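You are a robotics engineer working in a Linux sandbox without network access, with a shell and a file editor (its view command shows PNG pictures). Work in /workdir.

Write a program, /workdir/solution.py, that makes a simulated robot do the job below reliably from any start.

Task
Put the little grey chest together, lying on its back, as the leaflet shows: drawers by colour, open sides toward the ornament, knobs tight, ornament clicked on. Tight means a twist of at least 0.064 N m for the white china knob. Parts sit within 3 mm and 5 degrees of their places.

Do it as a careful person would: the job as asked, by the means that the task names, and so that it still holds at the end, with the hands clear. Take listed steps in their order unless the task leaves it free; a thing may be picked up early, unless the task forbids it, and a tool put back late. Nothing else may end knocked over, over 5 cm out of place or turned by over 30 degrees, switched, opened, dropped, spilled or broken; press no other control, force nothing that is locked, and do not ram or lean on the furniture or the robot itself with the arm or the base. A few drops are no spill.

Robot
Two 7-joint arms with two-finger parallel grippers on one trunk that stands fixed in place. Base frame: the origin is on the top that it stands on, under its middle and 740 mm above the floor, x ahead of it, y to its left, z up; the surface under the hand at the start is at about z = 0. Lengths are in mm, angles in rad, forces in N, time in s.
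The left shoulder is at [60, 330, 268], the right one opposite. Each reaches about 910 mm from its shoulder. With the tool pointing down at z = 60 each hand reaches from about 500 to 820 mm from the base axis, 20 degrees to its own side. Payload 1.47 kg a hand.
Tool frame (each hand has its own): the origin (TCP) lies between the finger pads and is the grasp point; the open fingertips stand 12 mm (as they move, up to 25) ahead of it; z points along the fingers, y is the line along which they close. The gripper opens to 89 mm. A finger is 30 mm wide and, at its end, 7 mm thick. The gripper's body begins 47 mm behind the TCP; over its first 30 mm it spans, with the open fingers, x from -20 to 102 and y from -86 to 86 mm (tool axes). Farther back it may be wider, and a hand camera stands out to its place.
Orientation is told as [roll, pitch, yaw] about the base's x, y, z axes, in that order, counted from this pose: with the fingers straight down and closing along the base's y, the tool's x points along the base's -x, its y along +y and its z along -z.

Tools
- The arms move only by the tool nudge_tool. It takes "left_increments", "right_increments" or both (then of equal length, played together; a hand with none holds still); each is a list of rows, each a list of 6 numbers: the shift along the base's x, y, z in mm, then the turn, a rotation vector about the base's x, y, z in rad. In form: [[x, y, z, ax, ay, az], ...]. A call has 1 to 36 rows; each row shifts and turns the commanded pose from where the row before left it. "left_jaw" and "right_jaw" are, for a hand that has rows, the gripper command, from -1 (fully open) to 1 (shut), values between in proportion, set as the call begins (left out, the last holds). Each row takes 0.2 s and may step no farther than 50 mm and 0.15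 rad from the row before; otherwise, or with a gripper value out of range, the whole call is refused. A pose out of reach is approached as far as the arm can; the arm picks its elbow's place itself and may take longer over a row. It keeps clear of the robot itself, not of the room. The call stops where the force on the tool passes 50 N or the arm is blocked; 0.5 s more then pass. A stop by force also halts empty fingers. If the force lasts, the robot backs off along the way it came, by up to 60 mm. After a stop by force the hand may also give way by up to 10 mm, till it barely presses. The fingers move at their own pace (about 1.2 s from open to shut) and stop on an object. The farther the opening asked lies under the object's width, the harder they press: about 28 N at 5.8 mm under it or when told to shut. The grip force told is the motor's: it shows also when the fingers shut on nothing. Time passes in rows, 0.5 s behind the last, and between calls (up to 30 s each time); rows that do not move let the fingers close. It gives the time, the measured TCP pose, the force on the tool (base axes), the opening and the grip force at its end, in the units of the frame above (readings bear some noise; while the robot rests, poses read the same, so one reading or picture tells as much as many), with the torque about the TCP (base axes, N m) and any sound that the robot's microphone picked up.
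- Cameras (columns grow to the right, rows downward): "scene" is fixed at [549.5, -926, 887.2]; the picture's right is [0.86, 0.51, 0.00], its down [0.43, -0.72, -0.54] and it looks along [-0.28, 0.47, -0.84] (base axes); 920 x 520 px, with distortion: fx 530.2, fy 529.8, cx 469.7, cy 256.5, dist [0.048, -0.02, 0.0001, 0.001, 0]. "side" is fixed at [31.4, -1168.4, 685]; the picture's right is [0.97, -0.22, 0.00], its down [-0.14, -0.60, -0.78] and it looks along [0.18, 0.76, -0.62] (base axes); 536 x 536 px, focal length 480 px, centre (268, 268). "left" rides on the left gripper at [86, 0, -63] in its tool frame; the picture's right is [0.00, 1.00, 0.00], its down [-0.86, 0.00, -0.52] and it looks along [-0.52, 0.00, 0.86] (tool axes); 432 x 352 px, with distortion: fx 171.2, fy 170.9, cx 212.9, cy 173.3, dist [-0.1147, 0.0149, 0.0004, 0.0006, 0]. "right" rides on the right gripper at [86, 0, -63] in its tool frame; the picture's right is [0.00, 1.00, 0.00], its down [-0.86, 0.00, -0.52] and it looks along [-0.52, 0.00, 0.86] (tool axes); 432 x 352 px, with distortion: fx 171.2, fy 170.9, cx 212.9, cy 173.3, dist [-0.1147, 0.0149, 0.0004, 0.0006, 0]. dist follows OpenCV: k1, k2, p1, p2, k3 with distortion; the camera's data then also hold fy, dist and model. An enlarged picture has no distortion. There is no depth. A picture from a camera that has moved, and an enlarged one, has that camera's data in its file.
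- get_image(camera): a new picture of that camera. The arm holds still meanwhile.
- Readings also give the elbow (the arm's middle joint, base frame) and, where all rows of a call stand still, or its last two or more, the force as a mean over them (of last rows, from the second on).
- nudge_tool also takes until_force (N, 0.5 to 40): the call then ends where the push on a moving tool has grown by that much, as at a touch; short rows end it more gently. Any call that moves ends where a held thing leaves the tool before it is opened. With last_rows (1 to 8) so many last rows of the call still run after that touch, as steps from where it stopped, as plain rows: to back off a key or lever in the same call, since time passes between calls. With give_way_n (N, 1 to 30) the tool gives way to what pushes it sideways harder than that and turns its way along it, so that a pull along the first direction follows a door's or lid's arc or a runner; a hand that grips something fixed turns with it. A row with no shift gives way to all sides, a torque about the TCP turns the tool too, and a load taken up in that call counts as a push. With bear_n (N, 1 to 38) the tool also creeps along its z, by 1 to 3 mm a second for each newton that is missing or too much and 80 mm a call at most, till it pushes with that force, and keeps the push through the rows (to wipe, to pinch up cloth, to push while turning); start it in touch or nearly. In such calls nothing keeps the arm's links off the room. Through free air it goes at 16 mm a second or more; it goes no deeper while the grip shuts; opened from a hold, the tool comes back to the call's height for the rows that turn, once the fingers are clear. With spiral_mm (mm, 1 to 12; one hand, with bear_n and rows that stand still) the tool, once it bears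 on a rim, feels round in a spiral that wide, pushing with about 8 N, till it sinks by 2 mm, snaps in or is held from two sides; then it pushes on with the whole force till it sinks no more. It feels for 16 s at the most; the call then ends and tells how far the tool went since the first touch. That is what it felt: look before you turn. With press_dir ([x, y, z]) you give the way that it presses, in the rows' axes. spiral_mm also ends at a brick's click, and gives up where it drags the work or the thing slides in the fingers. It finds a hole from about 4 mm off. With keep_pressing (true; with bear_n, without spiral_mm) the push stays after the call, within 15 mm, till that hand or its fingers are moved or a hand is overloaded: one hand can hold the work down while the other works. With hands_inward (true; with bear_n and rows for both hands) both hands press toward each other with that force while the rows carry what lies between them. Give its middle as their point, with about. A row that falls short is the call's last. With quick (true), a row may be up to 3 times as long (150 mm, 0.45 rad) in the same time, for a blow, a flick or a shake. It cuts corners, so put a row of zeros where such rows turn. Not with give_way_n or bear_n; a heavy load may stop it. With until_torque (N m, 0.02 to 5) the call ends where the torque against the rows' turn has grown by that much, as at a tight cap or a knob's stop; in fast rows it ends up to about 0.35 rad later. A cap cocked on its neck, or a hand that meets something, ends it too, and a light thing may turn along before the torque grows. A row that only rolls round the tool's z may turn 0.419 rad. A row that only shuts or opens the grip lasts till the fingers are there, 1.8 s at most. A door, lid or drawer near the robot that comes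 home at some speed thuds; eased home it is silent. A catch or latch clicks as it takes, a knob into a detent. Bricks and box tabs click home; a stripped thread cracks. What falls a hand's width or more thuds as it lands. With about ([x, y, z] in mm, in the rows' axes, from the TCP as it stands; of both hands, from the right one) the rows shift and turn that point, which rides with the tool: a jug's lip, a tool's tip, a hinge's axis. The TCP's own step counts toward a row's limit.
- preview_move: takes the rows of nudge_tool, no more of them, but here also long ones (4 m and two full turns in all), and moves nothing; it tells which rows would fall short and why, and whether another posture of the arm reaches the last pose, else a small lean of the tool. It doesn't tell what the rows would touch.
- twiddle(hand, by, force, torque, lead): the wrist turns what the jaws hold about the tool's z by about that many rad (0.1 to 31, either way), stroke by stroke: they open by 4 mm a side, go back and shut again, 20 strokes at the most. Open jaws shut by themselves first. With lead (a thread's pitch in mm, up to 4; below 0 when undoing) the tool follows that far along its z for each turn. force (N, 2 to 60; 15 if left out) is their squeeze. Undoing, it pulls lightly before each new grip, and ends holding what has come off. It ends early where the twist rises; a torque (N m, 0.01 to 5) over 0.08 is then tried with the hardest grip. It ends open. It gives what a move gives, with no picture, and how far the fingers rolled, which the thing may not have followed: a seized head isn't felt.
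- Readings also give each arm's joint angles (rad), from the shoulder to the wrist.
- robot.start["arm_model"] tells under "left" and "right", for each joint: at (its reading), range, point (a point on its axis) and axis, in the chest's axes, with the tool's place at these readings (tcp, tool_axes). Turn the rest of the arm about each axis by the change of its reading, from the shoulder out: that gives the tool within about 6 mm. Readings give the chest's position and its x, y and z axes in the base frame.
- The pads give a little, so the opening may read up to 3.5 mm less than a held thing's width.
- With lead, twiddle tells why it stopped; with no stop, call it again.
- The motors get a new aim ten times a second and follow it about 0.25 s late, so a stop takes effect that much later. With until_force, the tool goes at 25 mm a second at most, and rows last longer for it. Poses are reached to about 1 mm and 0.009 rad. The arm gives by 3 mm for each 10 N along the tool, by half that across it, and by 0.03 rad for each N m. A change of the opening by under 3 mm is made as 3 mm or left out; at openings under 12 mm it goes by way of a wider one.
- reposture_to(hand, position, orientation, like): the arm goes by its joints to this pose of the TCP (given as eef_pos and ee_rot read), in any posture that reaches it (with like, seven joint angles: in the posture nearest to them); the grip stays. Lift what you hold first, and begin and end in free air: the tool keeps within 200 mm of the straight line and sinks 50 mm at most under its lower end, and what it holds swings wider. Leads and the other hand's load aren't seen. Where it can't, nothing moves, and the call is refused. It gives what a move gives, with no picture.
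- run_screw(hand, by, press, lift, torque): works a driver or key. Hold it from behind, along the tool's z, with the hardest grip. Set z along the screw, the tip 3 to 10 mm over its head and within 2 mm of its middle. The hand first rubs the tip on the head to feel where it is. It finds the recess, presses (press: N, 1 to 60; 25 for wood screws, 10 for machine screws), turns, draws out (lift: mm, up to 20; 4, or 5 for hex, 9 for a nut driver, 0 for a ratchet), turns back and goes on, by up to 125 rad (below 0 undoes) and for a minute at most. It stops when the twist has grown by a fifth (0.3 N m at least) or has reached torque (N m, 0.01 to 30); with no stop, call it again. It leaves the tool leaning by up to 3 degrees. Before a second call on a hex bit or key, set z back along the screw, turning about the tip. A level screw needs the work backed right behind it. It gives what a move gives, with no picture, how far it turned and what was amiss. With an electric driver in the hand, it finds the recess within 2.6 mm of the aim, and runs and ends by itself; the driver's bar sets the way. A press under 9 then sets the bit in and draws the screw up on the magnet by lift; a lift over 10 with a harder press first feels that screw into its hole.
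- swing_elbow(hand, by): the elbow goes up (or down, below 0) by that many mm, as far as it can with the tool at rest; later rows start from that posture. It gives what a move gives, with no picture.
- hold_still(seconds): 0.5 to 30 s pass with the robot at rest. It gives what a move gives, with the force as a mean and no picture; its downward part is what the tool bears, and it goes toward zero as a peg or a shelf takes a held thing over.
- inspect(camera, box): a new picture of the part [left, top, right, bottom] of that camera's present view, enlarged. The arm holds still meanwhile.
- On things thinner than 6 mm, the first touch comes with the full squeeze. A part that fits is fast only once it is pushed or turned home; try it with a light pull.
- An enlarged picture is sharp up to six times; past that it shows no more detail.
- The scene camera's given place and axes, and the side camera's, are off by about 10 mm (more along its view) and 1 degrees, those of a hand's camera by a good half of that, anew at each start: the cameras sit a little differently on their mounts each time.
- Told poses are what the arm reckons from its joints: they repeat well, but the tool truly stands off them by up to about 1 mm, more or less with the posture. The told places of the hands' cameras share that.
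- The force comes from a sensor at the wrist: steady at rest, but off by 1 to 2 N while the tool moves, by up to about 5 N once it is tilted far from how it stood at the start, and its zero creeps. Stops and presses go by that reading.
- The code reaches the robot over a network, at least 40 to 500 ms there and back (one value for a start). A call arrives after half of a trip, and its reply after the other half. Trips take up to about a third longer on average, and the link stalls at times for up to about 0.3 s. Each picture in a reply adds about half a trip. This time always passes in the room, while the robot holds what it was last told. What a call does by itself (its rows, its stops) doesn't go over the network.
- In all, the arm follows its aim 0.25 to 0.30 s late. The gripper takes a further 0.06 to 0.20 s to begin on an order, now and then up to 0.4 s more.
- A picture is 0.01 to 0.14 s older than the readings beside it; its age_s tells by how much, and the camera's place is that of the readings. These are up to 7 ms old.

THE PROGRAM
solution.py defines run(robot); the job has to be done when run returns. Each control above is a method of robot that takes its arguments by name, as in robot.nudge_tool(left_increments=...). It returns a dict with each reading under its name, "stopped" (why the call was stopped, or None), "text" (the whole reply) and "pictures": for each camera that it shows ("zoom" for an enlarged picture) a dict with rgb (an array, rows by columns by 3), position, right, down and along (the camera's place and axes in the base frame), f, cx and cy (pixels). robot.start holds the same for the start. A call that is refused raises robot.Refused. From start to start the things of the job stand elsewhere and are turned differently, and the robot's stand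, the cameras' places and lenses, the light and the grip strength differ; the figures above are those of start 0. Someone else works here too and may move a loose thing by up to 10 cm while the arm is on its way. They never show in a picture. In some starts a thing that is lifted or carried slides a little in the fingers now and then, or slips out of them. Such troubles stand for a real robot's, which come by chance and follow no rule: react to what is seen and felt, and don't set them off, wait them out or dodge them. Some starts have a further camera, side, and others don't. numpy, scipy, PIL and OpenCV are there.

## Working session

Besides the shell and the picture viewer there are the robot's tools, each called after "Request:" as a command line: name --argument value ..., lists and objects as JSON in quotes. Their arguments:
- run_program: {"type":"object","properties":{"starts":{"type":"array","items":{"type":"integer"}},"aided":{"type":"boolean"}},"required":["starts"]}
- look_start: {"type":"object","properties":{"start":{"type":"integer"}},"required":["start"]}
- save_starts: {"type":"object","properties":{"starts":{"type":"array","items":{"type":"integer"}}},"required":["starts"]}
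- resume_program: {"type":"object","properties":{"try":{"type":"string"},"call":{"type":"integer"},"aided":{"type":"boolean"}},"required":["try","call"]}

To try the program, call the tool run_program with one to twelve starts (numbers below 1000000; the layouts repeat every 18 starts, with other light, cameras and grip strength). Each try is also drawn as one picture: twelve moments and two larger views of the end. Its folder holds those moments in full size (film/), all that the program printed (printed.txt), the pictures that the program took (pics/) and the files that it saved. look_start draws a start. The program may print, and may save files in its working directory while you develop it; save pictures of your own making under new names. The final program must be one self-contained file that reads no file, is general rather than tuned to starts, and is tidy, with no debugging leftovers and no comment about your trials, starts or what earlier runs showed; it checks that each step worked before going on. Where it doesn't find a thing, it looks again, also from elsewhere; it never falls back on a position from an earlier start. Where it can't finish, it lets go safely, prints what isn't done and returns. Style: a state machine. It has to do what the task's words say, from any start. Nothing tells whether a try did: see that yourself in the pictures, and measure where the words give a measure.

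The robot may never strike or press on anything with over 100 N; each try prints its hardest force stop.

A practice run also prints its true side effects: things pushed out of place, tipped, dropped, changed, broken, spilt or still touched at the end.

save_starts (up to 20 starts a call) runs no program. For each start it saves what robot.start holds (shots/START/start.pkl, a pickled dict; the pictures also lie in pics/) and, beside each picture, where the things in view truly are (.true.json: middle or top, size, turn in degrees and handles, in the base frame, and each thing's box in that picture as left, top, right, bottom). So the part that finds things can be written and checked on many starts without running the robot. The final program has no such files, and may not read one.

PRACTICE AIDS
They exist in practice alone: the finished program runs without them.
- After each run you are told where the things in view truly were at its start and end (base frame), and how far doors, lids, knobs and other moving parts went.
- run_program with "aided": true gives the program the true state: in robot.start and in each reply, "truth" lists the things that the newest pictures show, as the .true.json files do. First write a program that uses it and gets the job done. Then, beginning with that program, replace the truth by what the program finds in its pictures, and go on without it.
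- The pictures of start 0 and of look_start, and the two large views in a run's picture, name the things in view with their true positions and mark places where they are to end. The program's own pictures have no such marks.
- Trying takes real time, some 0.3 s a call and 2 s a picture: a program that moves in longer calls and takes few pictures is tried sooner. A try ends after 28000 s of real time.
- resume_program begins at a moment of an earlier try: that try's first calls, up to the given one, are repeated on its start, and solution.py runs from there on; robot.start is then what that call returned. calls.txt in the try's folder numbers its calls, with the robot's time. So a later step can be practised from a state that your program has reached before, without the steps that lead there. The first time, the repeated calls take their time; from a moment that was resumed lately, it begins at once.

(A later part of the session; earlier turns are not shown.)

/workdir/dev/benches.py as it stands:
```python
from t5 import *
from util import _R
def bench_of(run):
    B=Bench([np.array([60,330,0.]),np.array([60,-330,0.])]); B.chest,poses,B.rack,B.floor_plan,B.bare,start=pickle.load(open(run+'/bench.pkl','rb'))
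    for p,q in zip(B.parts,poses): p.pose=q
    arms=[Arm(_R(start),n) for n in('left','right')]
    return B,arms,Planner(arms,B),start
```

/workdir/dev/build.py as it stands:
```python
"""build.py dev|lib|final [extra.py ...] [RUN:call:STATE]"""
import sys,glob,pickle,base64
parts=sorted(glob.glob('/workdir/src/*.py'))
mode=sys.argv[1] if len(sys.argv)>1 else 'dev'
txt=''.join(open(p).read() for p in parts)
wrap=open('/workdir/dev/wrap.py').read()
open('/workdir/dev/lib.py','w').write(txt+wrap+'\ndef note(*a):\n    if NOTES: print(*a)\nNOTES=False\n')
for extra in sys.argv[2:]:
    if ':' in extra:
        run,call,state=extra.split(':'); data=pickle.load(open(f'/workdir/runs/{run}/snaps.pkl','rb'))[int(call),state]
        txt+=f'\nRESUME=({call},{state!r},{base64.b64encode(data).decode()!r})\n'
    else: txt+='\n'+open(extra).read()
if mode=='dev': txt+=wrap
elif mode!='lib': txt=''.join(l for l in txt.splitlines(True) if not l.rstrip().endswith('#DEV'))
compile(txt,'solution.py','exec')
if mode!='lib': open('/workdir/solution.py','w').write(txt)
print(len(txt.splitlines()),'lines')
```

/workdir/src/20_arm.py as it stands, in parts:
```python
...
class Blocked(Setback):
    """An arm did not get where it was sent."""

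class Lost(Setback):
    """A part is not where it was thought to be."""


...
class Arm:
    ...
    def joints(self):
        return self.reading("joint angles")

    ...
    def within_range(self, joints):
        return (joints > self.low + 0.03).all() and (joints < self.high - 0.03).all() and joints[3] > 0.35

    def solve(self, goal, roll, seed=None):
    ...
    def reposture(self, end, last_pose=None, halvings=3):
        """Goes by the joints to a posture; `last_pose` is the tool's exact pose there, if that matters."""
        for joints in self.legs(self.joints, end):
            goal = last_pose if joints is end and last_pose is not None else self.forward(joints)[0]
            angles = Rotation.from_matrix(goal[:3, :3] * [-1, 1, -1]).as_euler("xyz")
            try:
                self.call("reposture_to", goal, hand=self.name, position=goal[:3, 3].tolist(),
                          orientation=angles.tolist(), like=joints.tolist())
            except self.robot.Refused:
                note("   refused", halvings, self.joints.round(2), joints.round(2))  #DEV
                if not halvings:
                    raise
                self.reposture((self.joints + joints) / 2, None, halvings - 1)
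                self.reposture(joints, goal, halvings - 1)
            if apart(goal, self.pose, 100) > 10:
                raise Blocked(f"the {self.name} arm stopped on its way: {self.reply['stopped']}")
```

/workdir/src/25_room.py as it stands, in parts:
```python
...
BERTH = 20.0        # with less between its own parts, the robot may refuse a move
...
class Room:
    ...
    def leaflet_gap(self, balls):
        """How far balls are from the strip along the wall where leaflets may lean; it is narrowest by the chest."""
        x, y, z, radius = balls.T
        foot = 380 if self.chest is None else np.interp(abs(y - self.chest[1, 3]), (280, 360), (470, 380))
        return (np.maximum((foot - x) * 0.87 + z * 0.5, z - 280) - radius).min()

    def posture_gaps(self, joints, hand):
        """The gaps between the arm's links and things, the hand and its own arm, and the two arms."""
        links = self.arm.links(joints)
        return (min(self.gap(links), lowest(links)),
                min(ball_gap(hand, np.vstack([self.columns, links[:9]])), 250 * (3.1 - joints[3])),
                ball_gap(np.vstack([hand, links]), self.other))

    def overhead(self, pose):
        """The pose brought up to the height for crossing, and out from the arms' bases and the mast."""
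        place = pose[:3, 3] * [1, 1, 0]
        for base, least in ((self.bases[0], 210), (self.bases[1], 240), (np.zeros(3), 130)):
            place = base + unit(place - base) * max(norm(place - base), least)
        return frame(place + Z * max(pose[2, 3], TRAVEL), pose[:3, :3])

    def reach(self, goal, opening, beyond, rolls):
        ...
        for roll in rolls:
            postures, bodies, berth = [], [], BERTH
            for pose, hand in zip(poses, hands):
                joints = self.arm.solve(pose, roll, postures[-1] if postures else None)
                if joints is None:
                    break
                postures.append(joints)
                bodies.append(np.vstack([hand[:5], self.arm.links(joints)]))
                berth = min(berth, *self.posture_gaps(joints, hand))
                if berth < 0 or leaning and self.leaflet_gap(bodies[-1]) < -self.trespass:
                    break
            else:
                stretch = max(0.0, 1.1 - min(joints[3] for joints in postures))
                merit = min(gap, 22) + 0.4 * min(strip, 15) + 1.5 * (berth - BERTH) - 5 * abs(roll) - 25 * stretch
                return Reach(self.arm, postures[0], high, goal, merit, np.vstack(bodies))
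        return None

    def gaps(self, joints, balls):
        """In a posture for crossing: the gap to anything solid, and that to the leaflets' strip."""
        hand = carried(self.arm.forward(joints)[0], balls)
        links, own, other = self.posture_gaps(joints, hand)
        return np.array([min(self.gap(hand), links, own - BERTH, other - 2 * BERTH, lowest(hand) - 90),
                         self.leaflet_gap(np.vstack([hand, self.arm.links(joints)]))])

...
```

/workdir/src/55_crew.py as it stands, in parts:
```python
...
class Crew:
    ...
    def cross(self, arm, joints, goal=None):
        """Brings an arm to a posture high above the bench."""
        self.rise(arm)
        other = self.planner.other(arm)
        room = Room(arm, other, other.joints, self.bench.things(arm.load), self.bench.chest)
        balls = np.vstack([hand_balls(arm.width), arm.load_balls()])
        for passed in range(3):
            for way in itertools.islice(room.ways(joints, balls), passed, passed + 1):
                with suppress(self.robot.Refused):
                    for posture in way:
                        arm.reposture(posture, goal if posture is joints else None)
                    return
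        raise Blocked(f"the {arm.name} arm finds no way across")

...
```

```bash
cd /workdir; cat dev/t10.py; cd dev; (timeout 570 python t10.py 0 > /tmp/b0 2>&1 & timeout 570 python t10.py 1 > /tmp/b1 2>&1; wait); cat /tmp/b0 /tmp/b1 | cut -c1-220
```

```text
from benches import *
from util import _R
for run in [r for r in SURVEYS if not r.endswith("30")][int(sys.argv[1])::2]:
    B,arms,PL,start=bench_of(run); t=time.time()
    s=f'{run[-2:]} ({B.chest[0,3]:.0f},{B.chest[1,3]:.0f}) '
    def ways(arm,a,b,part,held):
        arm.reply=dict(start); arm.reply[arm.name+'_joint angles']=a
        balls=hand_balls(40)
        if held is not None: balls=np.vstack([balls,np.c_[put(held,part.kind.shape.corners),np.zeros(8)]])
        w=next(PL.room(arm,B.things(part)).ways(b,balls),None)
        return 'X' if w is None else '' if len(w)==1 else 'v'
    at={a:PL.parked[a] for a in arms}
    for p in B.parts:
        for _ in range(2):
            try: e=PL.errand(p)
            except Setback as x: s+=f'[NONE {p.name} {p.pose[:2,3].round()}] '; break
            a=e.pick.arm; w=ways(a,at[a],e.pick.joints,p,None)+ways(a,e.pick.joints,e.place.joints,p,inverse(e.grip)); at={x:PL.parked[x] for x in arms}; at[a]=e.place.joints
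            f=lambda r: f'{r.merit:.0f}'+('*' if abs(r.joints[4])>2 else '' if r.joints[4]==0 else "'")
            s+=a.name[0]+f(e.pick)+'/'+f(e.place)+w
            if e.aside is None: s+=' '; break
            s+=f'[{p.pose[0,3]:.0f},{p.pose[1,3]:.0f} l{lean_of(e.pick.goal):.2f}]>'; p.pose=e.aside
        p.seated=True
    print(s,f't{time.time()-t:.0f}',flush=True)
18 (371,-373) r12/28 r21/28 r28/28 r21/28 r28/28[102,-208 l0.80]>r28/28 r28/28 r28/28 r12*/28 r-35/28 r28/28 r28/28 r28/28[141,-430 l0.55]>r28/28 r28/28 r28/28 r28/28 r28/28  t28
20 (289,209) r21/28v r21/28 r28/28 l28/28 l28/28[140,471 l0.30]>l28/28 l24/15*v l28/28 l28/28 l-4/13 l28/28 l28/28 r28/28 l28/28v l28/28 r28/28 l28/28v  t17
22 (322,-251) r21/28 r21/28 r28/28 r28/28 l26'/28v[112,-217 l0.30]>r28/28 l28/28v[429,-93 l0.00]>r28/28 l28/28v[345,-40 l0.00]>r28/27 l28/28vv l28/28 r28/28 r28/-5*v[185,-365 l0.80]>r8/28v r28/28[219,-493 l0.30]>r28/28 r
24 (320,-399) r21/28 r21/28 r28/28 r28/4 l28/28v[221,-240 l0.00]>r28/28 r28/28 r28/9* l28/28v[106,-172 l0.00]>r28/28 r6/28 r27/15 r28/28 r28/28 r28/3 r28/28 r28/28[120,-463 l0.55]>r28/28 r28/28  t19
26 (324,-245) r21/28 r21/28 r28/28 l28/28v l21/25v r27/28 l28/28v r28/28 r28/28 r12/26'[152,-386 l0.55]>l28/28v r28/28 r28/28[166,-452 l0.55]>r28/28 r28/28 r15*/28 r28/28[273,-404 l0.30]>r28/28 r9/28  t33
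28 (310,32) r21/28 r21/28 r28/28 l28/28 r28/28v l26/28v l28/28 l20/28 l-3/28 r28/27[89,-46 l0.30]>l28/28v l28/28 l28/28 l28/28 r27/28 l24'/26'vv[31,-111 l0.30]>l28/28 r28/28  t37
31 (263,-243) r21/10 r21/-2 r28/27 r28/25 r28/28 l28/28v l14/21 l28/28v l18/28 r21/28 r28/28 r28/28[264,-431 l0.30]>r28/28 r9/26'[148,-386 l0.55]>l28/21v r13/24'[62,-426 l0.55]>l28/28v r28/28 r28/28  t28
33 (307,-65) r22/28 r21/28 r28/28 r28/28 l28/28v l28/28 r28/28v r28/28 l1/28v r12*/28 l21/28v l28/28 l28/28[217,-331 l0.30]>r28/28v l28/28v l28/28 r18/28  t31
35 (389,50) r21/28v r21/28 r28/28 l19/28 r28/28v l23/28v l28/28 l24/24'[203,284 l0.80]>r28/28v l-9/27v l28/28 r28/28 l28/28v l28/28 l28/28 l28/28 r17/-1*[69,-233 l0.80]>l28/28v  t20
19 (289,203) r20/28v r21/28 r28/28 l28/28 l15*/15* l24/28v l28/28 l17/28 l19/15*v l28/28 l28/28 l15*/28 l20/28 r26'/26'v[92,219 l0.30]>l28/28v r28/28v r16/28  t17
21 (270,201) r21/28v r21/28 r28/28 l28/28 l28/28[219,373 l0.30]>r28/28 l28/28v l28/28 l10*/15*v l6/15*vv l28/28 l25/28 l28/28 l28/28 r27/28v r28/28vv l23/22'v[158,-236 l0.30]>l28/28  t14
23 (289,28) r21/28v r21/28 r28/28 l28/28 r28/28v l23/28v l28/28 l28/23'[215,329 l0.80]>l28/28 l-1/28 l28/28 l28/28 l28/28 l28/28 r28/28 l28/18v[193,-319 l0.30]>r28/28 l28/28v  t35
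25 (354,123) r21/28v r21/28 r28/28 l25/28 l28/28[192,323 l0.80]>l28/28 l28/28 l28/28[275,346 l0.30]>l28/28 l28/28[179,441 l0.55]>l28/28 l0/28 l28/28 l28/28 l28/28 l28/28 l28/28 r15/28 l25/28v  t24
27 (310,-23) r21/28 r21/28 r28/28 r27/28 r12/28 l28/28v r28/28v r28/28 l7/28v l27/28 r15*/28 l28/28v l28/28 l28/28 l11/28 r15*/28v  t9
29 (320,86) r15/28 r21/28 r28/28 l28/28 r28/28v l27/28v l21/28 r21/28v l17/28v r28/28 l28/28v l28/28 r28/28 l28/28v r6*/28 r28/24'[159,-414 l0.55]>l28/28v  t9
32 (328,219) r21/28v l21/28v l28/28 l28/28 l15*/28 l26/28 l21/28 l28/24'[125,417 l0.55]>r24/28 l17/28v l28/28 l28/28 l22/28 r28/28v l28/28v l28/28 l28/28  t8
34 (358,-274) r16/28 r21/28 r28/28 r13/28 r15*/15* r28/28v r25/28 r28/28 r28/28 r9/24'[161,-391 l0.55]>r28/28 r14*/28 r15/28 r28/22[152,-453 l0.55]>r28/28 r10/28 l-16/28v[202,-313 l0.30]>r28/28 r28/28  t27
```

```bash
cd /workdir; cat > /tmp/e6.py <<'EOF'
from dev.ed import *
sub('20_arm.py','''class Lost(Setback):''','''class Astray(Blocked):
    """An arm got where it was sent, but in another posture."""


class Lost(Setback):''',
'''        return (joints > self.low + 0.03).all() and (joints < self.high - 0.03).all() and joints[3] > 0.35
''','''        clear_of_stops = (joints > self.low + 0.03).all() and (joints < self.high - 0.03).all()
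        return clear_of_stops and joints[1] > -1.75 and joints[3] > 0.35
''','''                raise Blocked(f"the {self.name} arm stopped on its way: {self.reply['stopped']}")
''','''                raise Blocked(f"the {self.name} arm stopped on its way: {self.reply['stopped']}")
            if abs(self.joints - joints)[[1, 3, 4, 5]].max() > 0.4:
                raise Astray(f"the {self.name} arm took another posture")
''')
sub('55_crew.py','''        for passed in range(3):
''','''        for passed in range(4):
''','with suppress(self.robot.Refused):','with suppress(self.robot.Refused, Astray):')
sub('25_room.py','''(self.bases[0], 210)''','''(self.bases[0], 225)''',
'''                berth = min(berth, *self.posture_gaps(joints, hand))
                if berth < 0 or leaning and self.leaflet_gap(bodies[-1]) < -self.trespass:
                    break
''','''                gaps = self.posture_gaps(joints, hand)
                berth = min(berth, *gaps)
                if (berth < 0 or pose is high and gaps[1] < BERTH + 13
                        or leaning and self.leaflet_gap(bodies[-1]) < -self.trespass):
                    break
''','''                stretch = max(0.0, 1.1 - min(joints[3] for joints in postures))
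''','''                stretch = max(0.0, 1.1 - min(joints[3] for joints in postures)) + max(0.0, abs(postures[0][0]) - 2.4)
''')
EOF
python /tmp/e6.py; python dev/build.py lib;  cd dev; (timeout 570 python t10.py 0 > /tmp/c0 2>&1 & timeout 570 python t10.py 1 > /tmp/c1 2>&1; wait); diff <(cat /tmp/b0 /tmp/b1 | sed 's/ t[0-9]*$//') <(cat /tmp/c0 /tmp/c1| sed 's/ t[0-9]*$//') | grep '^>' | cut -c1-260
```

```text
2176 lines
> 18 (371,-373) r12/28 r21/28 r28/28 r21/28 r28/28[102,-208 l0.80]>r28/28 r28/28 r28/28 r15*/28 r-35/28 r28/28 r28/28 r28/28[141,-430 l0.55]>r28/28 r28/28 r28/28 r28/28 r28/28 
> 28 (310,32) r21/28 r21/28 r28/28 l28/28 r28/28v l26/28v l28/28 l20/28 l-3/28 r28/27[89,-46 l0.30]>l28/28v l28/28 l28/28 l28/28 r27/28 l22'/19vv[31,-111 l0.55]>l28/28 r28/28 
> 31 (263,-243) r21/10 r21/-2 r28/27 r28/25 r28/28 l28/28v l14/21 l28/28v l18/28 r21/28 r28/28 r28/28[264,-431 l0.30]>r28/28 r9/26'[148,-386 l0.55]>l28/21v r13/14'[62,-426 l0.55]>l28/28v r28/28 r28/28 
> 33 (307,-65) r22/28 r21/28 r28/28 r28/28 l28/28v l28/28 r28/28v r28/28 l1/28v r14*/28 l21/28v l28/28 l28/28[217,-331 l0.30]>r28/28v l28/28v l28/28 r18/28 
> 35 (389,50) r21/28v r21/28 r28/28 l19/28 r28/28v l23/28v l28/28 l24/23'[203,284 l0.80]>r28/28v l-9/27v l28/28 r28/28 l28/28v l28/28 l28/28 l28/28 r17/3*[69,-233 l0.80]>l28/28v 
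> 19 (289,203) r20/28v r21/28 r28/28 l28/28 l15*/15* l24/28v l28/28 l17/28 l19/15*v l28/28 l28/28 l7*/26' l20/28 r26'/26'v[92,219 l0.30]>l28/28v r28/28v r16/28 
> 23 (289,28) r21/28v r21/28 r28/28 l28/28 r28/28v l23/28v l28/28 l28/17[215,329 l0.80]>l28/28 l-1/28 l28/28 l28/28 l28/28 l28/28 r28/28 l28/18v[193,-319 l0.30]>r28/28 l28/28v 
> 32 (328,219) r21/28v l21/28v l28/28 l28/28 l15*/28v l26/28 l21/28 l28/24'[125,417 l0.55]>r24/28 l17/28v l28/28 l28/28 l22/28 r28/28v l28/28v l28/28 l28/28 
```

Request:
run_program --starts '[66,67,68,69,70,71,73,75,81,82]' --aided false

```text
start 66: the program ran to its end; ended at 2103 s after 694 calls; force stops 0; side effects: none; picture: runs/027_start66/film.png
truly, at the start (base frame, mm): little grey chest middle [356.0, 101.0, 39.0], turned -92.0 degrees; long divider middle [421.0, -146.0, 41.0], turned -69.0 degrees; short divider middle [346.0, -175.0, 41.0], turned -69.0 degrees; short divider middle [384.0, -161.0, 41.0], turned -69.0 degrees; small pink drawer middle [405.0, 292.0, 40.0], turned 68.0 degrees; small yellow drawer middle [191.0, 297.0, 40.0], turned 162.0 degrees; small green drawer middle [338.0, 436.0, 40.0], turned -80.0 degrees; small teal drawer middle [435.0, 413.0, 40.0], turned -66.0 degrees; small blue drawer middle [213.0, 379.0, 40.0], turned 15.0 degrees; small purple drawer middle [302.0, 276.0, 40.0], turned -95.0 degrees; white china knob middle [198.0, -8.0, 13.0], turned 77.0 degrees; white china knob middle [187.0, -100.0, 13.0], turned -68.0 degrees; white china knob middle [83.0, -35.0, 13.0], turned -101.0 degrees; white china knob middle [196.0, 83.0, 13.0], turned -174.0 degrees; white china knob middle [206.0, -54.0, 13.0], turned -96.0 degrees; white china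 knob middle [279.0, -205.0, 13.0], turned -84.0 degrees
truly, at the end (base frame, mm): little grey chest middle [355.0, 101.0, 39.0], turned -93.0 degrees; long divider middle [348.0, 101.0, 38.0], turned -93.0 degrees; short divider middle [347.0, 69.0, 38.0], turned -3.0 degrees; short divider middle [350.0, 133.0, 38.0], turned -3.0 degrees; small pink drawer middle [380.0, 164.0, 45.0], turned -92.0 degrees; small yellow drawer middle [376.0, 100.0, 45.0], turned -93.0 degrees; small green drawer middle [373.0, 36.0, 45.0], turned -92.0 degrees; small teal drawer middle [324.0, 166.0, 45.0], turned -92.0 degrees; small blue drawer middle [320.0, 102.0, 45.0], turned -92.0 degrees; small purple drawer middle [317.0, 39.0, 45.0], turned -92.0 degrees; white china knob middle [380.0, 164.0, 88.0], turned 106.0 degrees; white china knob middle [320.0, 102.0, 88.0], turned -40.0 degrees; white china knob middle [324.0, 166.0, 88.0], turned -162.0 degrees; white china knob middle [317.0, 39.0, 88.0], turned -176.0 degrees; white china knob middle [373.0, 36.0, 88.0], turned -68.0 degrees; white china knob middle [376.0, 100.0, 88.0], turned -57.0 degrees
The chest is put together.
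real time 2340 calls 694 MB 256 cpu 79

start 67: the program ran to its end; ended at 2312 s after 863 calls; force stops 0; side effects: none; picture: runs/027_start67/film.png
truly, at the start (base frame, mm): little grey chest middle [270.0, -244.0, 39.0], turned -90.0 degrees; long divider middle [425.0, -529.0, 41.0], turned -88.0 degrees; short divider middle [345.0, -531.0, 41.0], turned -88.0 degrees; short divider middle [385.0, -530.0, 41.0], turned -88.0 degrees; small pink drawer middle [427.0, -81.0, 40.0], turned -52.0 degrees; small yellow drawer middle [124.0, 16.0, 40.0], turned 68.0 degrees; small green drawer middle [308.0, 5.0, 40.0], turned -163.0 degrees; small teal drawer middle [428.0, 59.0, 40.0], turned -167.0 degrees; small blue drawer middle [117.0, -88.0, 40.0], turned -96.0 degrees; small purple drawer middle [325.0, -81.0, 40.0], turned -75.0 degrees; white china knob middle [147.0, -386.0, 13.0], turned 160.0 degrees; white china knob middle [61.0, -426.0, 13.0], turned 157.0 degrees; white china knob middle [154.0, -597.0, 13.0], turned -15.0 degrees; white china knob middle [263.0, -431.0, 13.0], turned -119.0 degrees; white china knob middle [242.0, -494.0, 13.0], turned 139.0 degrees; white china knob middle [220.0, -560.0, 13.0], turned 163.0 degrees
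truly, at the end (base frame, mm): little grey chest middle [270.0, -242.0, 39.0], turned -91.0 degrees; long divider middle [264.0, -242.0, 38.0], turned -91.0 degrees; short divider middle [263.0, -274.0, 38.0], turned -1.0 degrees; short divider middle [264.0, -210.0, 38.0], turned -1.0 degrees; small pink drawer middle [292.0, -178.0, 45.0], turned -90.0 degrees; small yellow drawer middle [291.0, -242.0, 45.0], turned -90.0 degrees; small green drawer middle [291.0, -306.0, 45.0], turned -90.0 degrees; small teal drawer middle [236.0, -177.0, 45.0], turned -90.0 degrees; small blue drawer middle [235.0, -242.0, 45.0], turned -90.0 degrees; small purple drawer middle [235.0, -305.0, 45.0], turned -90.0 degrees; white china knob middle [235.0, -305.0, 88.0], turned -20.0 degrees; white china knob middle [235.0, -242.0, 88.0], turned 88.0 degrees; white china knob middle [236.0, -177.0, 88.0], turned 105.0 degrees; white china knob middle [292.0, -178.0, 88.0], turned -93.0 degrees; white china knob middle [291.0, -242.0, 88.0], turned -161.0 degrees; white china knob middle [291.0, -306.0, 88.0], turned -137.0 degrees
PICK: the teal drawer left the fingers
PICK: the teal drawer left the fingers
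The chest is put together.
real time 2534 calls 863 MB 256 cpu 116

start 68: the program ran to its end; ended at 1993 s after 647 calls; force stops 0; side effects: none; picture: runs/027_start68/film.png
truly, at the start (base frame, mm): little grey chest middle [335.0, 218.0, 39.0], turned -92.0 degrees; long divider middle [422.0, -6.0, 41.0], turned -82.0 degrees; short divider middle [343.0, -18.0, 41.0], turned -82.0 degrees; short divider middle [382.0, -12.0, 41.0], turned -82.0 degrees; small pink drawer middle [416.0, 387.0, 40.0], turned 46.0 degrees; small yellow drawer middle [220.0, 418.0, 40.0], turned 105.0 degrees; small green drawer middle [321.0, 505.0, 40.0], turned -118.0 degrees; small teal drawer middle [449.0, 507.0, 40.0], turned -99.0 degrees; small blue drawer middle [125.0, 417.0, 40.0], turned 144.0 degrees; small purple drawer middle [327.0, 385.0, 40.0], turned -79.0 degrees; white china knob middle [183.0, 142.0, 13.0], turned 73.0 degrees; white china knob middle [135.0, 1.0, 13.0], turned 145.0 degrees; white china knob middle [285.0, -122.0, 13.0], turned -66.0 degrees; white china knob middle [283.0, 68.0, 13.0], turned -95.0 degrees; white china knob middle [212.0, 88.0, 13.0], turned -85.0 degrees; white china knob middle [200.0, -45.0, 13.0], turned -64.0 degrees
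truly, at the end (base frame, mm): little grey chest middle [335.0, 218.0, 39.0], turned -92.0 degrees; long divider middle [328.0, 218.0, 38.0], turned -92.0 degrees; short divider middle [329.0, 249.0, 38.0], turned -2.0 degrees; short divider middle [327.0, 186.0, 38.0], turned -2.0 degrees; small pink drawer middle [358.0, 281.0, 45.0], turned -91.0 degrees; small yellow drawer middle [356.0, 217.0, 45.0], turned -91.0 degrees; small green drawer middle [354.0, 153.0, 45.0], turned -91.0 degrees; small teal drawer middle [302.0, 283.0, 45.0], turned -90.0 degrees; small blue drawer middle [301.0, 218.0, 45.0], turned -91.0 degrees; small purple drawer middle [298.0, 155.0, 45.0], turned -91.0 degrees; white china knob middle [358.0, 281.0, 88.0], turned 71.0 degrees; white china knob middle [302.0, 283.0, 88.0], turned -154.0 degrees; white china knob middle [354.0, 153.0, 88.0], turned -37.0 degrees; white china knob middle [301.0, 218.0, 88.0], turned -36.0 degrees; white china knob middle [356.0, 217.0, 88.0], turned 3.0 degrees; white china knob middle [298.0, 155.0, 88.0], turned -34.0 degrees
The chest is put together.
real time 2264 calls 647 MB 256 cpu 66

start 69: the program ran to its end; ended at 2053 s after 692 calls; force stops 0; side effects: none; picture: runs/027_start69/film.png
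truly, at the start (base frame, mm): little grey chest middle [306.0, -59.0, 39.0], turned 3.0 degrees; long divider middle [424.0, -373.0, 41.0], turned -89.0 degrees; short divider middle [344.0, -374.0, 41.0], turned -89.0 degrees; short divider middle [384.0, -373.0, 41.0], turned -89.0 degrees; small pink drawer middle [376.0, 131.0, 40.0], turned -81.0 degrees; small yellow drawer middle [135.0, 26.0, 40.0], turned -64.0 degrees; small green drawer middle [270.0, 224.0, 40.0], turned -13.0 degrees; small teal drawer middle [524.0, 227.0, 40.0], turned -40.0 degrees; small blue drawer middle [93.0, 170.0, 40.0], turned 161.0 degrees; small purple drawer middle [240.0, 116.0, 40.0], turned 51.0 degrees; white china knob middle [155.0, -145.0, 13.0], turned -49.0 degrees; white china knob middle [221.0, -274.0, 13.0], turned 97.0 degrees; white china knob middle [218.0, -331.0, 13.0], turned 155.0 degrees; white china knob middle [303.0, -185.0, 13.0], turned 55.0 degrees; white china knob middle [263.0, -256.0, 13.0], turned 84.0 degrees; white china knob middle [228.0, -380.0, 13.0], turned -116.0 degrees
truly, at the end (base frame, mm): little grey chest middle [305.0, -58.0, 39.0], turned 2.0 degrees; long divider middle [305.0, -64.0, 38.0], turned 2.0 degrees; short divider middle [274.0, -66.0, 38.0], turned -88.0 degrees; short divider middle [338.0, -63.0, 38.0], turned -88.0 degrees; small pink drawer middle [240.0, -39.0, 45.0], turned 3.0 degrees; small yellow drawer middle [304.0, -37.0, 45.0], turned 3.0 degrees; small green drawer middle [368.0, -34.0, 45.0], turned 2.0 degrees; small teal drawer middle [242.0, -95.0, 45.0], turned 3.0 degrees; small blue drawer middle [306.0, -93.0, 45.0], turned 3.0 degrees; small purple drawer middle [370.0, -90.0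, 45.0], turned 3.0 degrees; white china knob middle [242.0, -95.0, 88.0], turned 14.0 degrees; white china knob middle [240.0, -39.0, 88.0], turned 113.0 degrees; white china knob middle [304.0, -37.0, 88.0], turned -173.0 degrees; white china knob middle [306.0, -93.0, 88.0], turned 58.0 degrees; white china knob middle [370.0, -90.0, 88.0], turned 82.0 degrees; white china knob middle [368.0, -34.0, 88.0], turned 95.0 degrees
AIM: the chest is not where it was
The chest is put together.
real time 2376 calls 692 MB 260 cpu 89

start 70: the program ran to its end; ended at 2167 s after 691 calls; force stops 0; side effects: none; picture: runs/027_start70/film.png
truly, at the start (base frame, mm): little grey chest middle [351.0, -273.0, 39.0], turned 78.0 degrees; long divider middle [427.0, -593.0, 41.0], turned -103.0 degrees; short divider middle [349.0, -574.0, 41.0], turned -103.0 degrees; short divider middle [388.0, -583.0, 41.0], turned -103.0 degrees; small pink drawer middle [441.0, -71.0, 40.0], turned -113.0 degrees; small yellow drawer middle [42.0, -118.0, 40.0], turned 121.0 degrees; small green drawer middle [249.0, -74.0, 40.0], turned -8.0 degrees; small teal drawer middle [371.0, 32.0, 40.0], turned -140.0 degrees; small blue drawer middle [147.0, -51.0, 40.0], turned -77.0 degrees; small purple drawer middle [334.0, -62.0, 40.0], turned -115.0 degrees; white china knob middle [161.0, -391.0, 13.0], turned 17.0 degrees; white china knob middle [151.0, -453.0, 13.0], turned 0.0 degrees; white china knob middle [215.0, -443.0, 13.0], turned -175.0 degrees; white china knob middle [202.0, -313.0, 13.0], turned -115.0 degrees; white china knob middle [221.0, -508.0, 13.0], turned -94.0 degrees; white china knob middle [151.0, -548.0, 13.0], turned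 -107.0 degrees
truly, at the end (base frame, mm): little grey chest middle [351.0, -274.0, 39.0], turned 77.0 degrees; long divider middle [357.0, -276.0, 38.0], turned -103.0 degrees; short divider middle [351.0, -307.0, 38.0], turned -13.0 degrees; short divider middle [365.0, -244.0, 38.0], turned -13.0 degrees; small pink drawer middle [316.0, -332.0, 45.0], turned 78.0 degrees; small yellow drawer middle [330.0, -270.0, 45.0], turned 77.0 degrees; small green drawer middle [344.0, -207.0, 45.0], turned 78.0 degrees; small teal drawer middle [370.0, -344.0, 45.0], turned 78.0 degrees; small blue drawer middle [385.0, -282.0, 45.0], turned 78.0 degrees; small purple drawer middle [399.0, -220.0, 45.0], turned 77.0 degrees; white china knob middle [330.0, -270.0, 88.0], turned 71.0 degrees; white china knob middle [399.0, -220.0, 88.0], turned 107.0 degrees; white china knob middle [316.0, -332.0, 88.0], turned -8.0 degrees; white china knob middle [370.0, -344.0, 88.0], turned 76.0 degrees; white china knob middle [344.0, -207.0, 88.0], turned -15.0 degrees; white china knob middle [385.0, -282.0, 88.0], turned -29.0 degrees
PICK: the left arm cannot go down from this posture
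PICK: the left arm cannot go down from this posture
The chest is put together.
real time 2278 calls 691 MB 257 cpu 90

start 71: the program ran to its end; ended at 2202 s after 735 calls; force stops 0; side effects: none; picture: runs/027_start71/film.png
truly, at the start (base frame, mm): little grey chest middle [388.0, 43.0, 39.0], turned 172.0 degrees; long divider middle [454.0, -228.0, 41.0], turned -87.0 degrees; short divider middle [374.0, -233.0, 41.0], turned -87.0 degrees; short divider middle [414.0, -231.0, 41.0], turned -87.0 degrees; small pink drawer middle [459.0, 203.0, 40.0], turned 152.0 degrees; small yellow drawer middle [168.0, 136.0, 40.0], turned -115.0 degrees; small green drawer middle [294.0, 345.0, 40.0], turned -179.0 degrees; small teal drawer middle [492.0, 364.0, 40.0], turned 68.0 degrees; small blue drawer middle [204.0, 284.0, 40.0], turned 165.0 degrees; small purple drawer middle [362.0, 246.0, 40.0], turned -29.0 degrees; white china knob middle [279.0, -99.0, 13.0], turned 58.0 degrees; white china knob middle [162.0, -38.0, 13.0], turned 96.0 degrees; white china knob middle [99.0, -166.0, 13.0], turned -87.0 degrees; white china knob middle [221.0, -8.0, 13.0], turned 74.0 degrees; white china knob middle [193.0, -179.0, 13.0], turned -123.0 degrees; white china knob middle [295.0, -226.0, 13.0], turned 82.0 degrees
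truly, at the end (base frame, mm): little grey chest middle [388.0, 44.0, 39.0], turned 172.0 degrees; long divider middle [389.0, 50.0, 38.0], turned -8.0 degrees; short divider middle [357.0, 55.0, 38.0], turned -98.0 degrees; short divider middle [421.0, 46.0, 38.0], turned -98.0 degrees; small pink drawer middle [449.0, 14.0, 45.0], turned 173.0 degrees; small yellow drawer middle [385.0, 22.0, 45.0], turned 173.0 degrees; small green drawer middle [322.0, 31.0, 45.0], turned 173.0 degrees; small teal drawer middle [456.0, 69.0, 45.0], turned 173.0 degrees; small blue drawer middle [393.0, 78.0, 45.0], turned 173.0 degrees; small purple drawer middle [330.0, 87.0, 45.0], turned 172.0 degrees; white china knob middle [393.0, 78.0, 88.0], turned 82.0 degrees; white china knob middle [449.0, 14.0, 88.0], turned 117.0 degrees; white china knob middle [456.0, 69.0, 88.0], turned -66.0 degrees; white china knob middle [322.0, 31.0, 88.0], turned 67.0 degrees; white china knob middle [385.0, 22.0, 88.0], turned -100.0 degrees; white china knob middle [330.0, 87.0, 88.0], turned 104.0 degrees
PICK: the fingers closed to 0 mm, not on the green drawer
The chest is put together.
real time 2518 calls 735 MB 257 cpu 90

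start 73: the program ran to its end; ended at 2014 s after 654 calls; force stops 0; side effects: none; picture: runs/027_start73/film.png
truly, at the start (base frame, mm): little grey chest middle [296.0, 204.0, 39.0], turned -84.0 degrees; long divider middle [447.0, -2.0, 41.0], turned -72.0 degrees; short divider middle [371.0, -27.0, 41.0], turned -72.0 degrees; short divider middle [409.0, -15.0, 41.0], turned -72.0 degrees; small pink drawer middle [442.0, 444.0, 40.0], turned -110.0 degrees; small yellow drawer middle [209.0, 439.0, 40.0], turned -24.0 degrees; small green drawer middle [311.0, 519.0, 40.0], turned -94.0 degrees; small teal drawer middle [383.0, 565.0, 40.0], turned -175.0 degrees; small blue drawer middle [175.0, 532.0, 40.0], turned 6.0 degrees; small purple drawer middle [360.0, 415.0, 40.0], turned -69.0 degrees; white china knob middle [94.0, 217.0, 13.0], turned -6.0 degrees; white china knob middle [47.0, 109.0, 13.0], turned 45.0 degrees; white china knob middle [260.0, -131.0, 13.0], turned 138.0 degrees; white china knob middle [251.0, 40.0, 13.0], turned -95.0 degrees; white china knob middle [195.0, 51.0, 13.0], turned -119.0 degrees; white china knob middle [262.0, -26.0, 13.0], turned 14.0 degrees
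truly, at the end (base frame, mm): little grey chest middle [296.0, 205.0, 39.0], turned -84.0 degrees; long divider middle [290.0, 204.0, 38.0], turned -84.0 degrees; short divider middle [286.0, 235.0, 38.0], turned 6.0 degrees; short divider middle [293.0, 172.0, 38.0], turned 6.0 degrees; small pink drawer middle [311.0, 270.0, 45.0], turned -84.0 degrees; small yellow drawer middle [317.0, 207.0, 45.0], turned -84.0 degrees; small green drawer middle [324.0, 143.0, 45.0], turned -84.0 degrees; small teal drawer middle [255.0, 265.0, 45.0], turned -84.0 degrees; small blue drawer middle [262.0, 201.0, 45.0], turned -84.0 degrees; small purple drawer middle [268.0, 137.0, 45.0], turned -84.0 degrees; white china knob middle [255.0, 265.0, 88.0], turned -120.0 degrees; white china knob middle [311.0, 270.0, 88.0], turned -8.0 degrees; white china knob middle [317.0, 207.0, 88.0], turned 174.0 degrees; white china knob middle [268.0, 137.0, 88.0], turned -58.0 degrees; white china knob middle [262.0, 201.0, 88.0], turned -84.0 degrees; white china knob middle [324.0, 143.0, 88.0], turned 50.0 degrees
The chest is put together.
real time 2290 calls 654 MB 257 cpu 86

start 75: the program ran to its end; ended at 2177 s after 703 calls; force stops 0; side effects: none; picture: runs/027_start75/film.png
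truly, at the start (base frame, mm): little grey chest middle [278.0, 201.0, 39.0], turned -89.0 degrees; long divider middle [427.0, -65.0, 41.0], turned -91.0 degrees; short divider middle [347.0, -63.0, 41.0], turned -91.0 degrees; short divider middle [387.0, -64.0, 41.0], turned -91.0 degrees; small pink drawer middle [391.0, 397.0, 40.0], turned -108.0 degrees; small yellow drawer middle [219.0, 372.0, 40.0], turned -137.0 degrees; small green drawer middle [314.0, 534.0, 40.0], turned -54.0 degrees; small teal drawer middle [442.0, 522.0, 40.0], turned 84.0 degrees; small blue drawer middle [141.0, 477.0, 40.0], turned 159.0 degrees; small purple drawer middle [307.0, 430.0, 40.0], turned -110.0 degrees; white china knob middle [112.0, 138.0, 13.0], turned 155.0 degrees; white china knob middle [216.0, 46.0, 13.0], turned -72.0 degrees; white china knob middle [151.0, -115.0, 13.0], turned 29.0 degrees; white china knob middle [412.0, 156.0, 13.0], turned -105.0 degrees; white china knob middle [270.0, 24.0, 13.0], turned 4.0 degrees; white china knob middle [261.0, -117.0, 13.0], turned 5.0 degrees
truly, at the end (base frame, mm): little grey chest middle [278.0, 201.0, 39.0], turned -90.0 degrees; long divider middle [271.0, 201.0, 38.0], turned -90.0 degrees; short divider middle [271.0, 232.0, 38.0], turned 0.0 degrees; short divider middle [271.0, 168.0, 38.0], turned 0.0 degrees; small pink drawer middle [299.0, 265.0, 45.0], turned -89.0 degrees; small yellow drawer middle [299.0, 201.0, 45.0], turned -89.0 degrees; small green drawer middle [300.0, 137.0, 45.0], turned -89.0 degrees; small teal drawer middle [243.0, 265.0, 45.0], turned -89.0 degrees; small blue drawer middle [243.0, 201.0, 45.0], turned -89.0 degrees; small purple drawer middle [244.0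, 136.0, 45.0], turned -90.0 degrees; white china knob middle [243.0, 265.0, 88.0], turned 157.0 degrees; white china knob middle [244.0, 136.0, 88.0], turned -41.0 degrees; white china knob middle [243.0, 201.0, 88.0], turned 85.0 degrees; white china knob middle [300.0, 137.0, 88.0], turned -103.0 degrees; white china knob middle [299.0, 265.0, 88.0], turned 35.0 degrees; white china knob middle [299.0, 201.0, 88.0], turned 37.0 degrees
PICK: the blue drawer's knob is not where it was
The chest is put together.
real time 2275 calls 703 MB 259 cpu 73

start 81: the program ran to its end; ended at 2141 s after 771 calls; force stops 0; side effects: none; picture: runs/027_start81/film.png
truly, at the start (base frame, mm): little grey chest middle [316.0, -23.0, 39.0], turned -93.0 degrees; long divider middle [426.0, -285.0, 41.0], turned -88.0 degrees; short divider middle [346.0, -288.0, 41.0], turned -88.0 degrees; short divider middle [386.0, -287.0, 41.0], turned -88.0 degrees; small pink drawer middle [404.0, 156.0, 40.0], turned -89.0 degrees; small yellow drawer middle [113.0, 78.0, 40.0], turned 53.0 degrees; small green drawer middle [270.0, 281.0, 40.0], turned -18.0 degrees; small teal drawer middle [459.0, 280.0, 40.0], turned 67.0 degrees; small blue drawer middle [200.0, 159.0, 40.0], turned 7.0 degrees; small purple drawer middle [314.0, 160.0, 40.0], turned -82.0 degrees; white china knob middle [241.0, -209.0, 13.0], turned -139.0 degrees; white china knob middle [79.0, -97.0, 13.0], turned -105.0 degrees; white china knob middle [176.0, -158.0, 13.0], turned 168.0 degrees; white china knob middle [335.0, -171.0, 13.0], turned -4.0 degrees; white china knob middle [284.0, -258.0, 13.0], turned 0.0 degrees; white china knob middle [265.0, -340.0, 13.0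], turned -115.0 degrees
truly, at the end (base frame, mm): little grey chest middle [316.0, -22.0, 39.0], turned -94.0 degrees; long divider middle [309.0, -22.0, 38.0], turned -94.0 degrees; short divider middle [311.0, 10.0, 38.0], turned -4.0 degrees; short divider middle [307.0, -54.0, 38.0], turned -4.0 degrees; small pink drawer middle [341.0, 40.0, 45.0], turned -94.0 degrees; small yellow drawer middle [337.0, -24.0, 45.0], turned -93.0 degrees; small green drawer middle [333.0, -87.0, 45.0], turned -93.0 degrees; small teal drawer middle [285.0, 43.0, 45.0], turned -94.0 degrees; small blue drawer middle [281.0, -20.0, 45.0], turned -93.0 degrees; small purple drawer middle [277.0, -84.0, 45.0], turned -93.0 degrees; white china knob middle [341.0, 40.0, 88.0], turned -113.0 degrees; white china knob middle [285.0, 43.0, 88.0], turned -80.0 degrees; white china knob middle [281.0, -20.0, 88.0], turned -164.0 degrees; white china knob middle [277.0, -84.0, 88.0], turned 23.0 degrees; white china knob middle [333.0, -87.0, 88.0], turned 26.0 degrees; white china knob middle [337.0, -24.0, 88.0], turned 54.0 degrees
PICK: the pink drawer left the fingers
PICK: the fingers closed to 0 mm, not on the pink drawer
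PICK: the pink drawer left the fingers
The chest is put together.
real time 2411 calls 771 MB 256 cpu 109

start 82: the program ran to its end; ended at 2080 s after 694 calls; force stops 0; side effects: none; picture: runs/027_start82/film.png
truly, at the start (base frame, mm): little grey chest middle [317.0, 32.0, 39.0], turned -89.0 degrees; long divider middle [423.0, -205.0, 41.0], turned -96.0 degrees; short divider middle [344.0, -197.0, 41.0], turned -96.0 degrees; short divider middle [384.0, -201.0, 41.0], turned -96.0 degrees; small pink drawer middle [428.0, 203.0, 40.0], turned -84.0 degrees; small yellow drawer middle [121.0, 143.0, 40.0], turned -125.0 degrees; small green drawer middle [382.0, 346.0, 40.0], turned -40.0 degrees; small teal drawer middle [533.0, 303.0, 40.0], turned -11.0 degrees; small blue drawer middle [293.0, 302.0, 40.0], turned 157.0 degrees; small purple drawer middle [325.0, 217.0, 40.0], turned -157.0 degrees; white china knob middle [90.0, -46.0, 13.0], turned -140.0 degrees; white china knob middle [34.0, -112.0, 13.0], turned -1.0 degrees; white china knob middle [226.0, -281.0, 13.0], turned -146.0 degrees; white china knob middle [181.0, -59.0, 13.0], turned 103.0 degrees; white china knob middle [182.0, -130.0, 13.0], turned 87.0 degrees; white china knob middle [373.0, -312.0, 13.0], turned -17.0 degrees
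truly, at the end (base frame, mm): little grey chest middle [317.0, 32.0, 39.0], turned -90.0 degrees; long divider middle [311.0, 32.0, 38.0], turned -90.0 degrees; short divider middle [310.0, 64.0, 38.0], turned 0.0 degrees; short divider middle [310.0, 0.0, 38.0], turned 0.0 degrees; small pink drawer middle [338.0, 96.0, 45.0], turned -90.0 degrees; small yellow drawer middle [338.0, 32.0, 45.0], turned -89.0 degrees; small green drawer middle [339.0, -32.0, 45.0], turned -89.0 degrees; small teal drawer middle [282.0, 95.0, 45.0], turned -89.0 degrees; small blue drawer middle [283.0, 31.0, 45.0], turned -90.0 degrees; small purple drawer middle [283.0, -32.0, 45.0], turned -89.0 degrees; white china knob middle [338.0, 32.0, 88.0], turned -167.0 degrees; white china knob middle [282.0, 95.0, 88.0], turned 58.0 degrees; white china knob middle [339.0, -32.0, 88.0], turned -144.0 degrees; white china knob middle [283.0, 31.0, 88.0], turned 133.0 degrees; white china knob middle [338.0, 96.0, 88.0], turned 119.0 degrees; white china knob middle [283.0, -32.0, 88.0], turned 43.0 degrees
The chest is put together.
real time 2286 calls 694 MB 259 cpu 100
```

```bash
cd /workdir && ls && wc -l src/* && ls runs | tail -30 && free -m
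```

```text
dev
pics
runs
shots
solution.py
src
start0
v
    18 src/00_head.py
    94 src/10_geom.py
   196 src/15_shapes.py
   235 src/20_arm.py
   148 src/25_room.py
    57 src/30_view.py
    96 src/32_find.py
   187 src/35_fit.py
    90 src/37_tumbled.py
   176 src/40_bench.py
   220 src/50_plan.py
   132 src/55_crew.py
   527 src/60_job.py
  2176 total
025_start1
025_start10
025_start11
025_start14
025_start15
025_start2
025_start4
025_start8
026_start54
026_start55
026_start56
026_start57
026_start58
026_start59
026_start60
026_start61
026_start62
026_start63
026_start64
026_start65
027_start66
027_start67
027_start68
027_start69
027_start70
027_start71
027_start73
027_start75
027_start81
027_start82
               total        used        free      shared  buff/cache   available
Mem:            3984         382        3385          13         466        3602
Swap:              0           0           0
```

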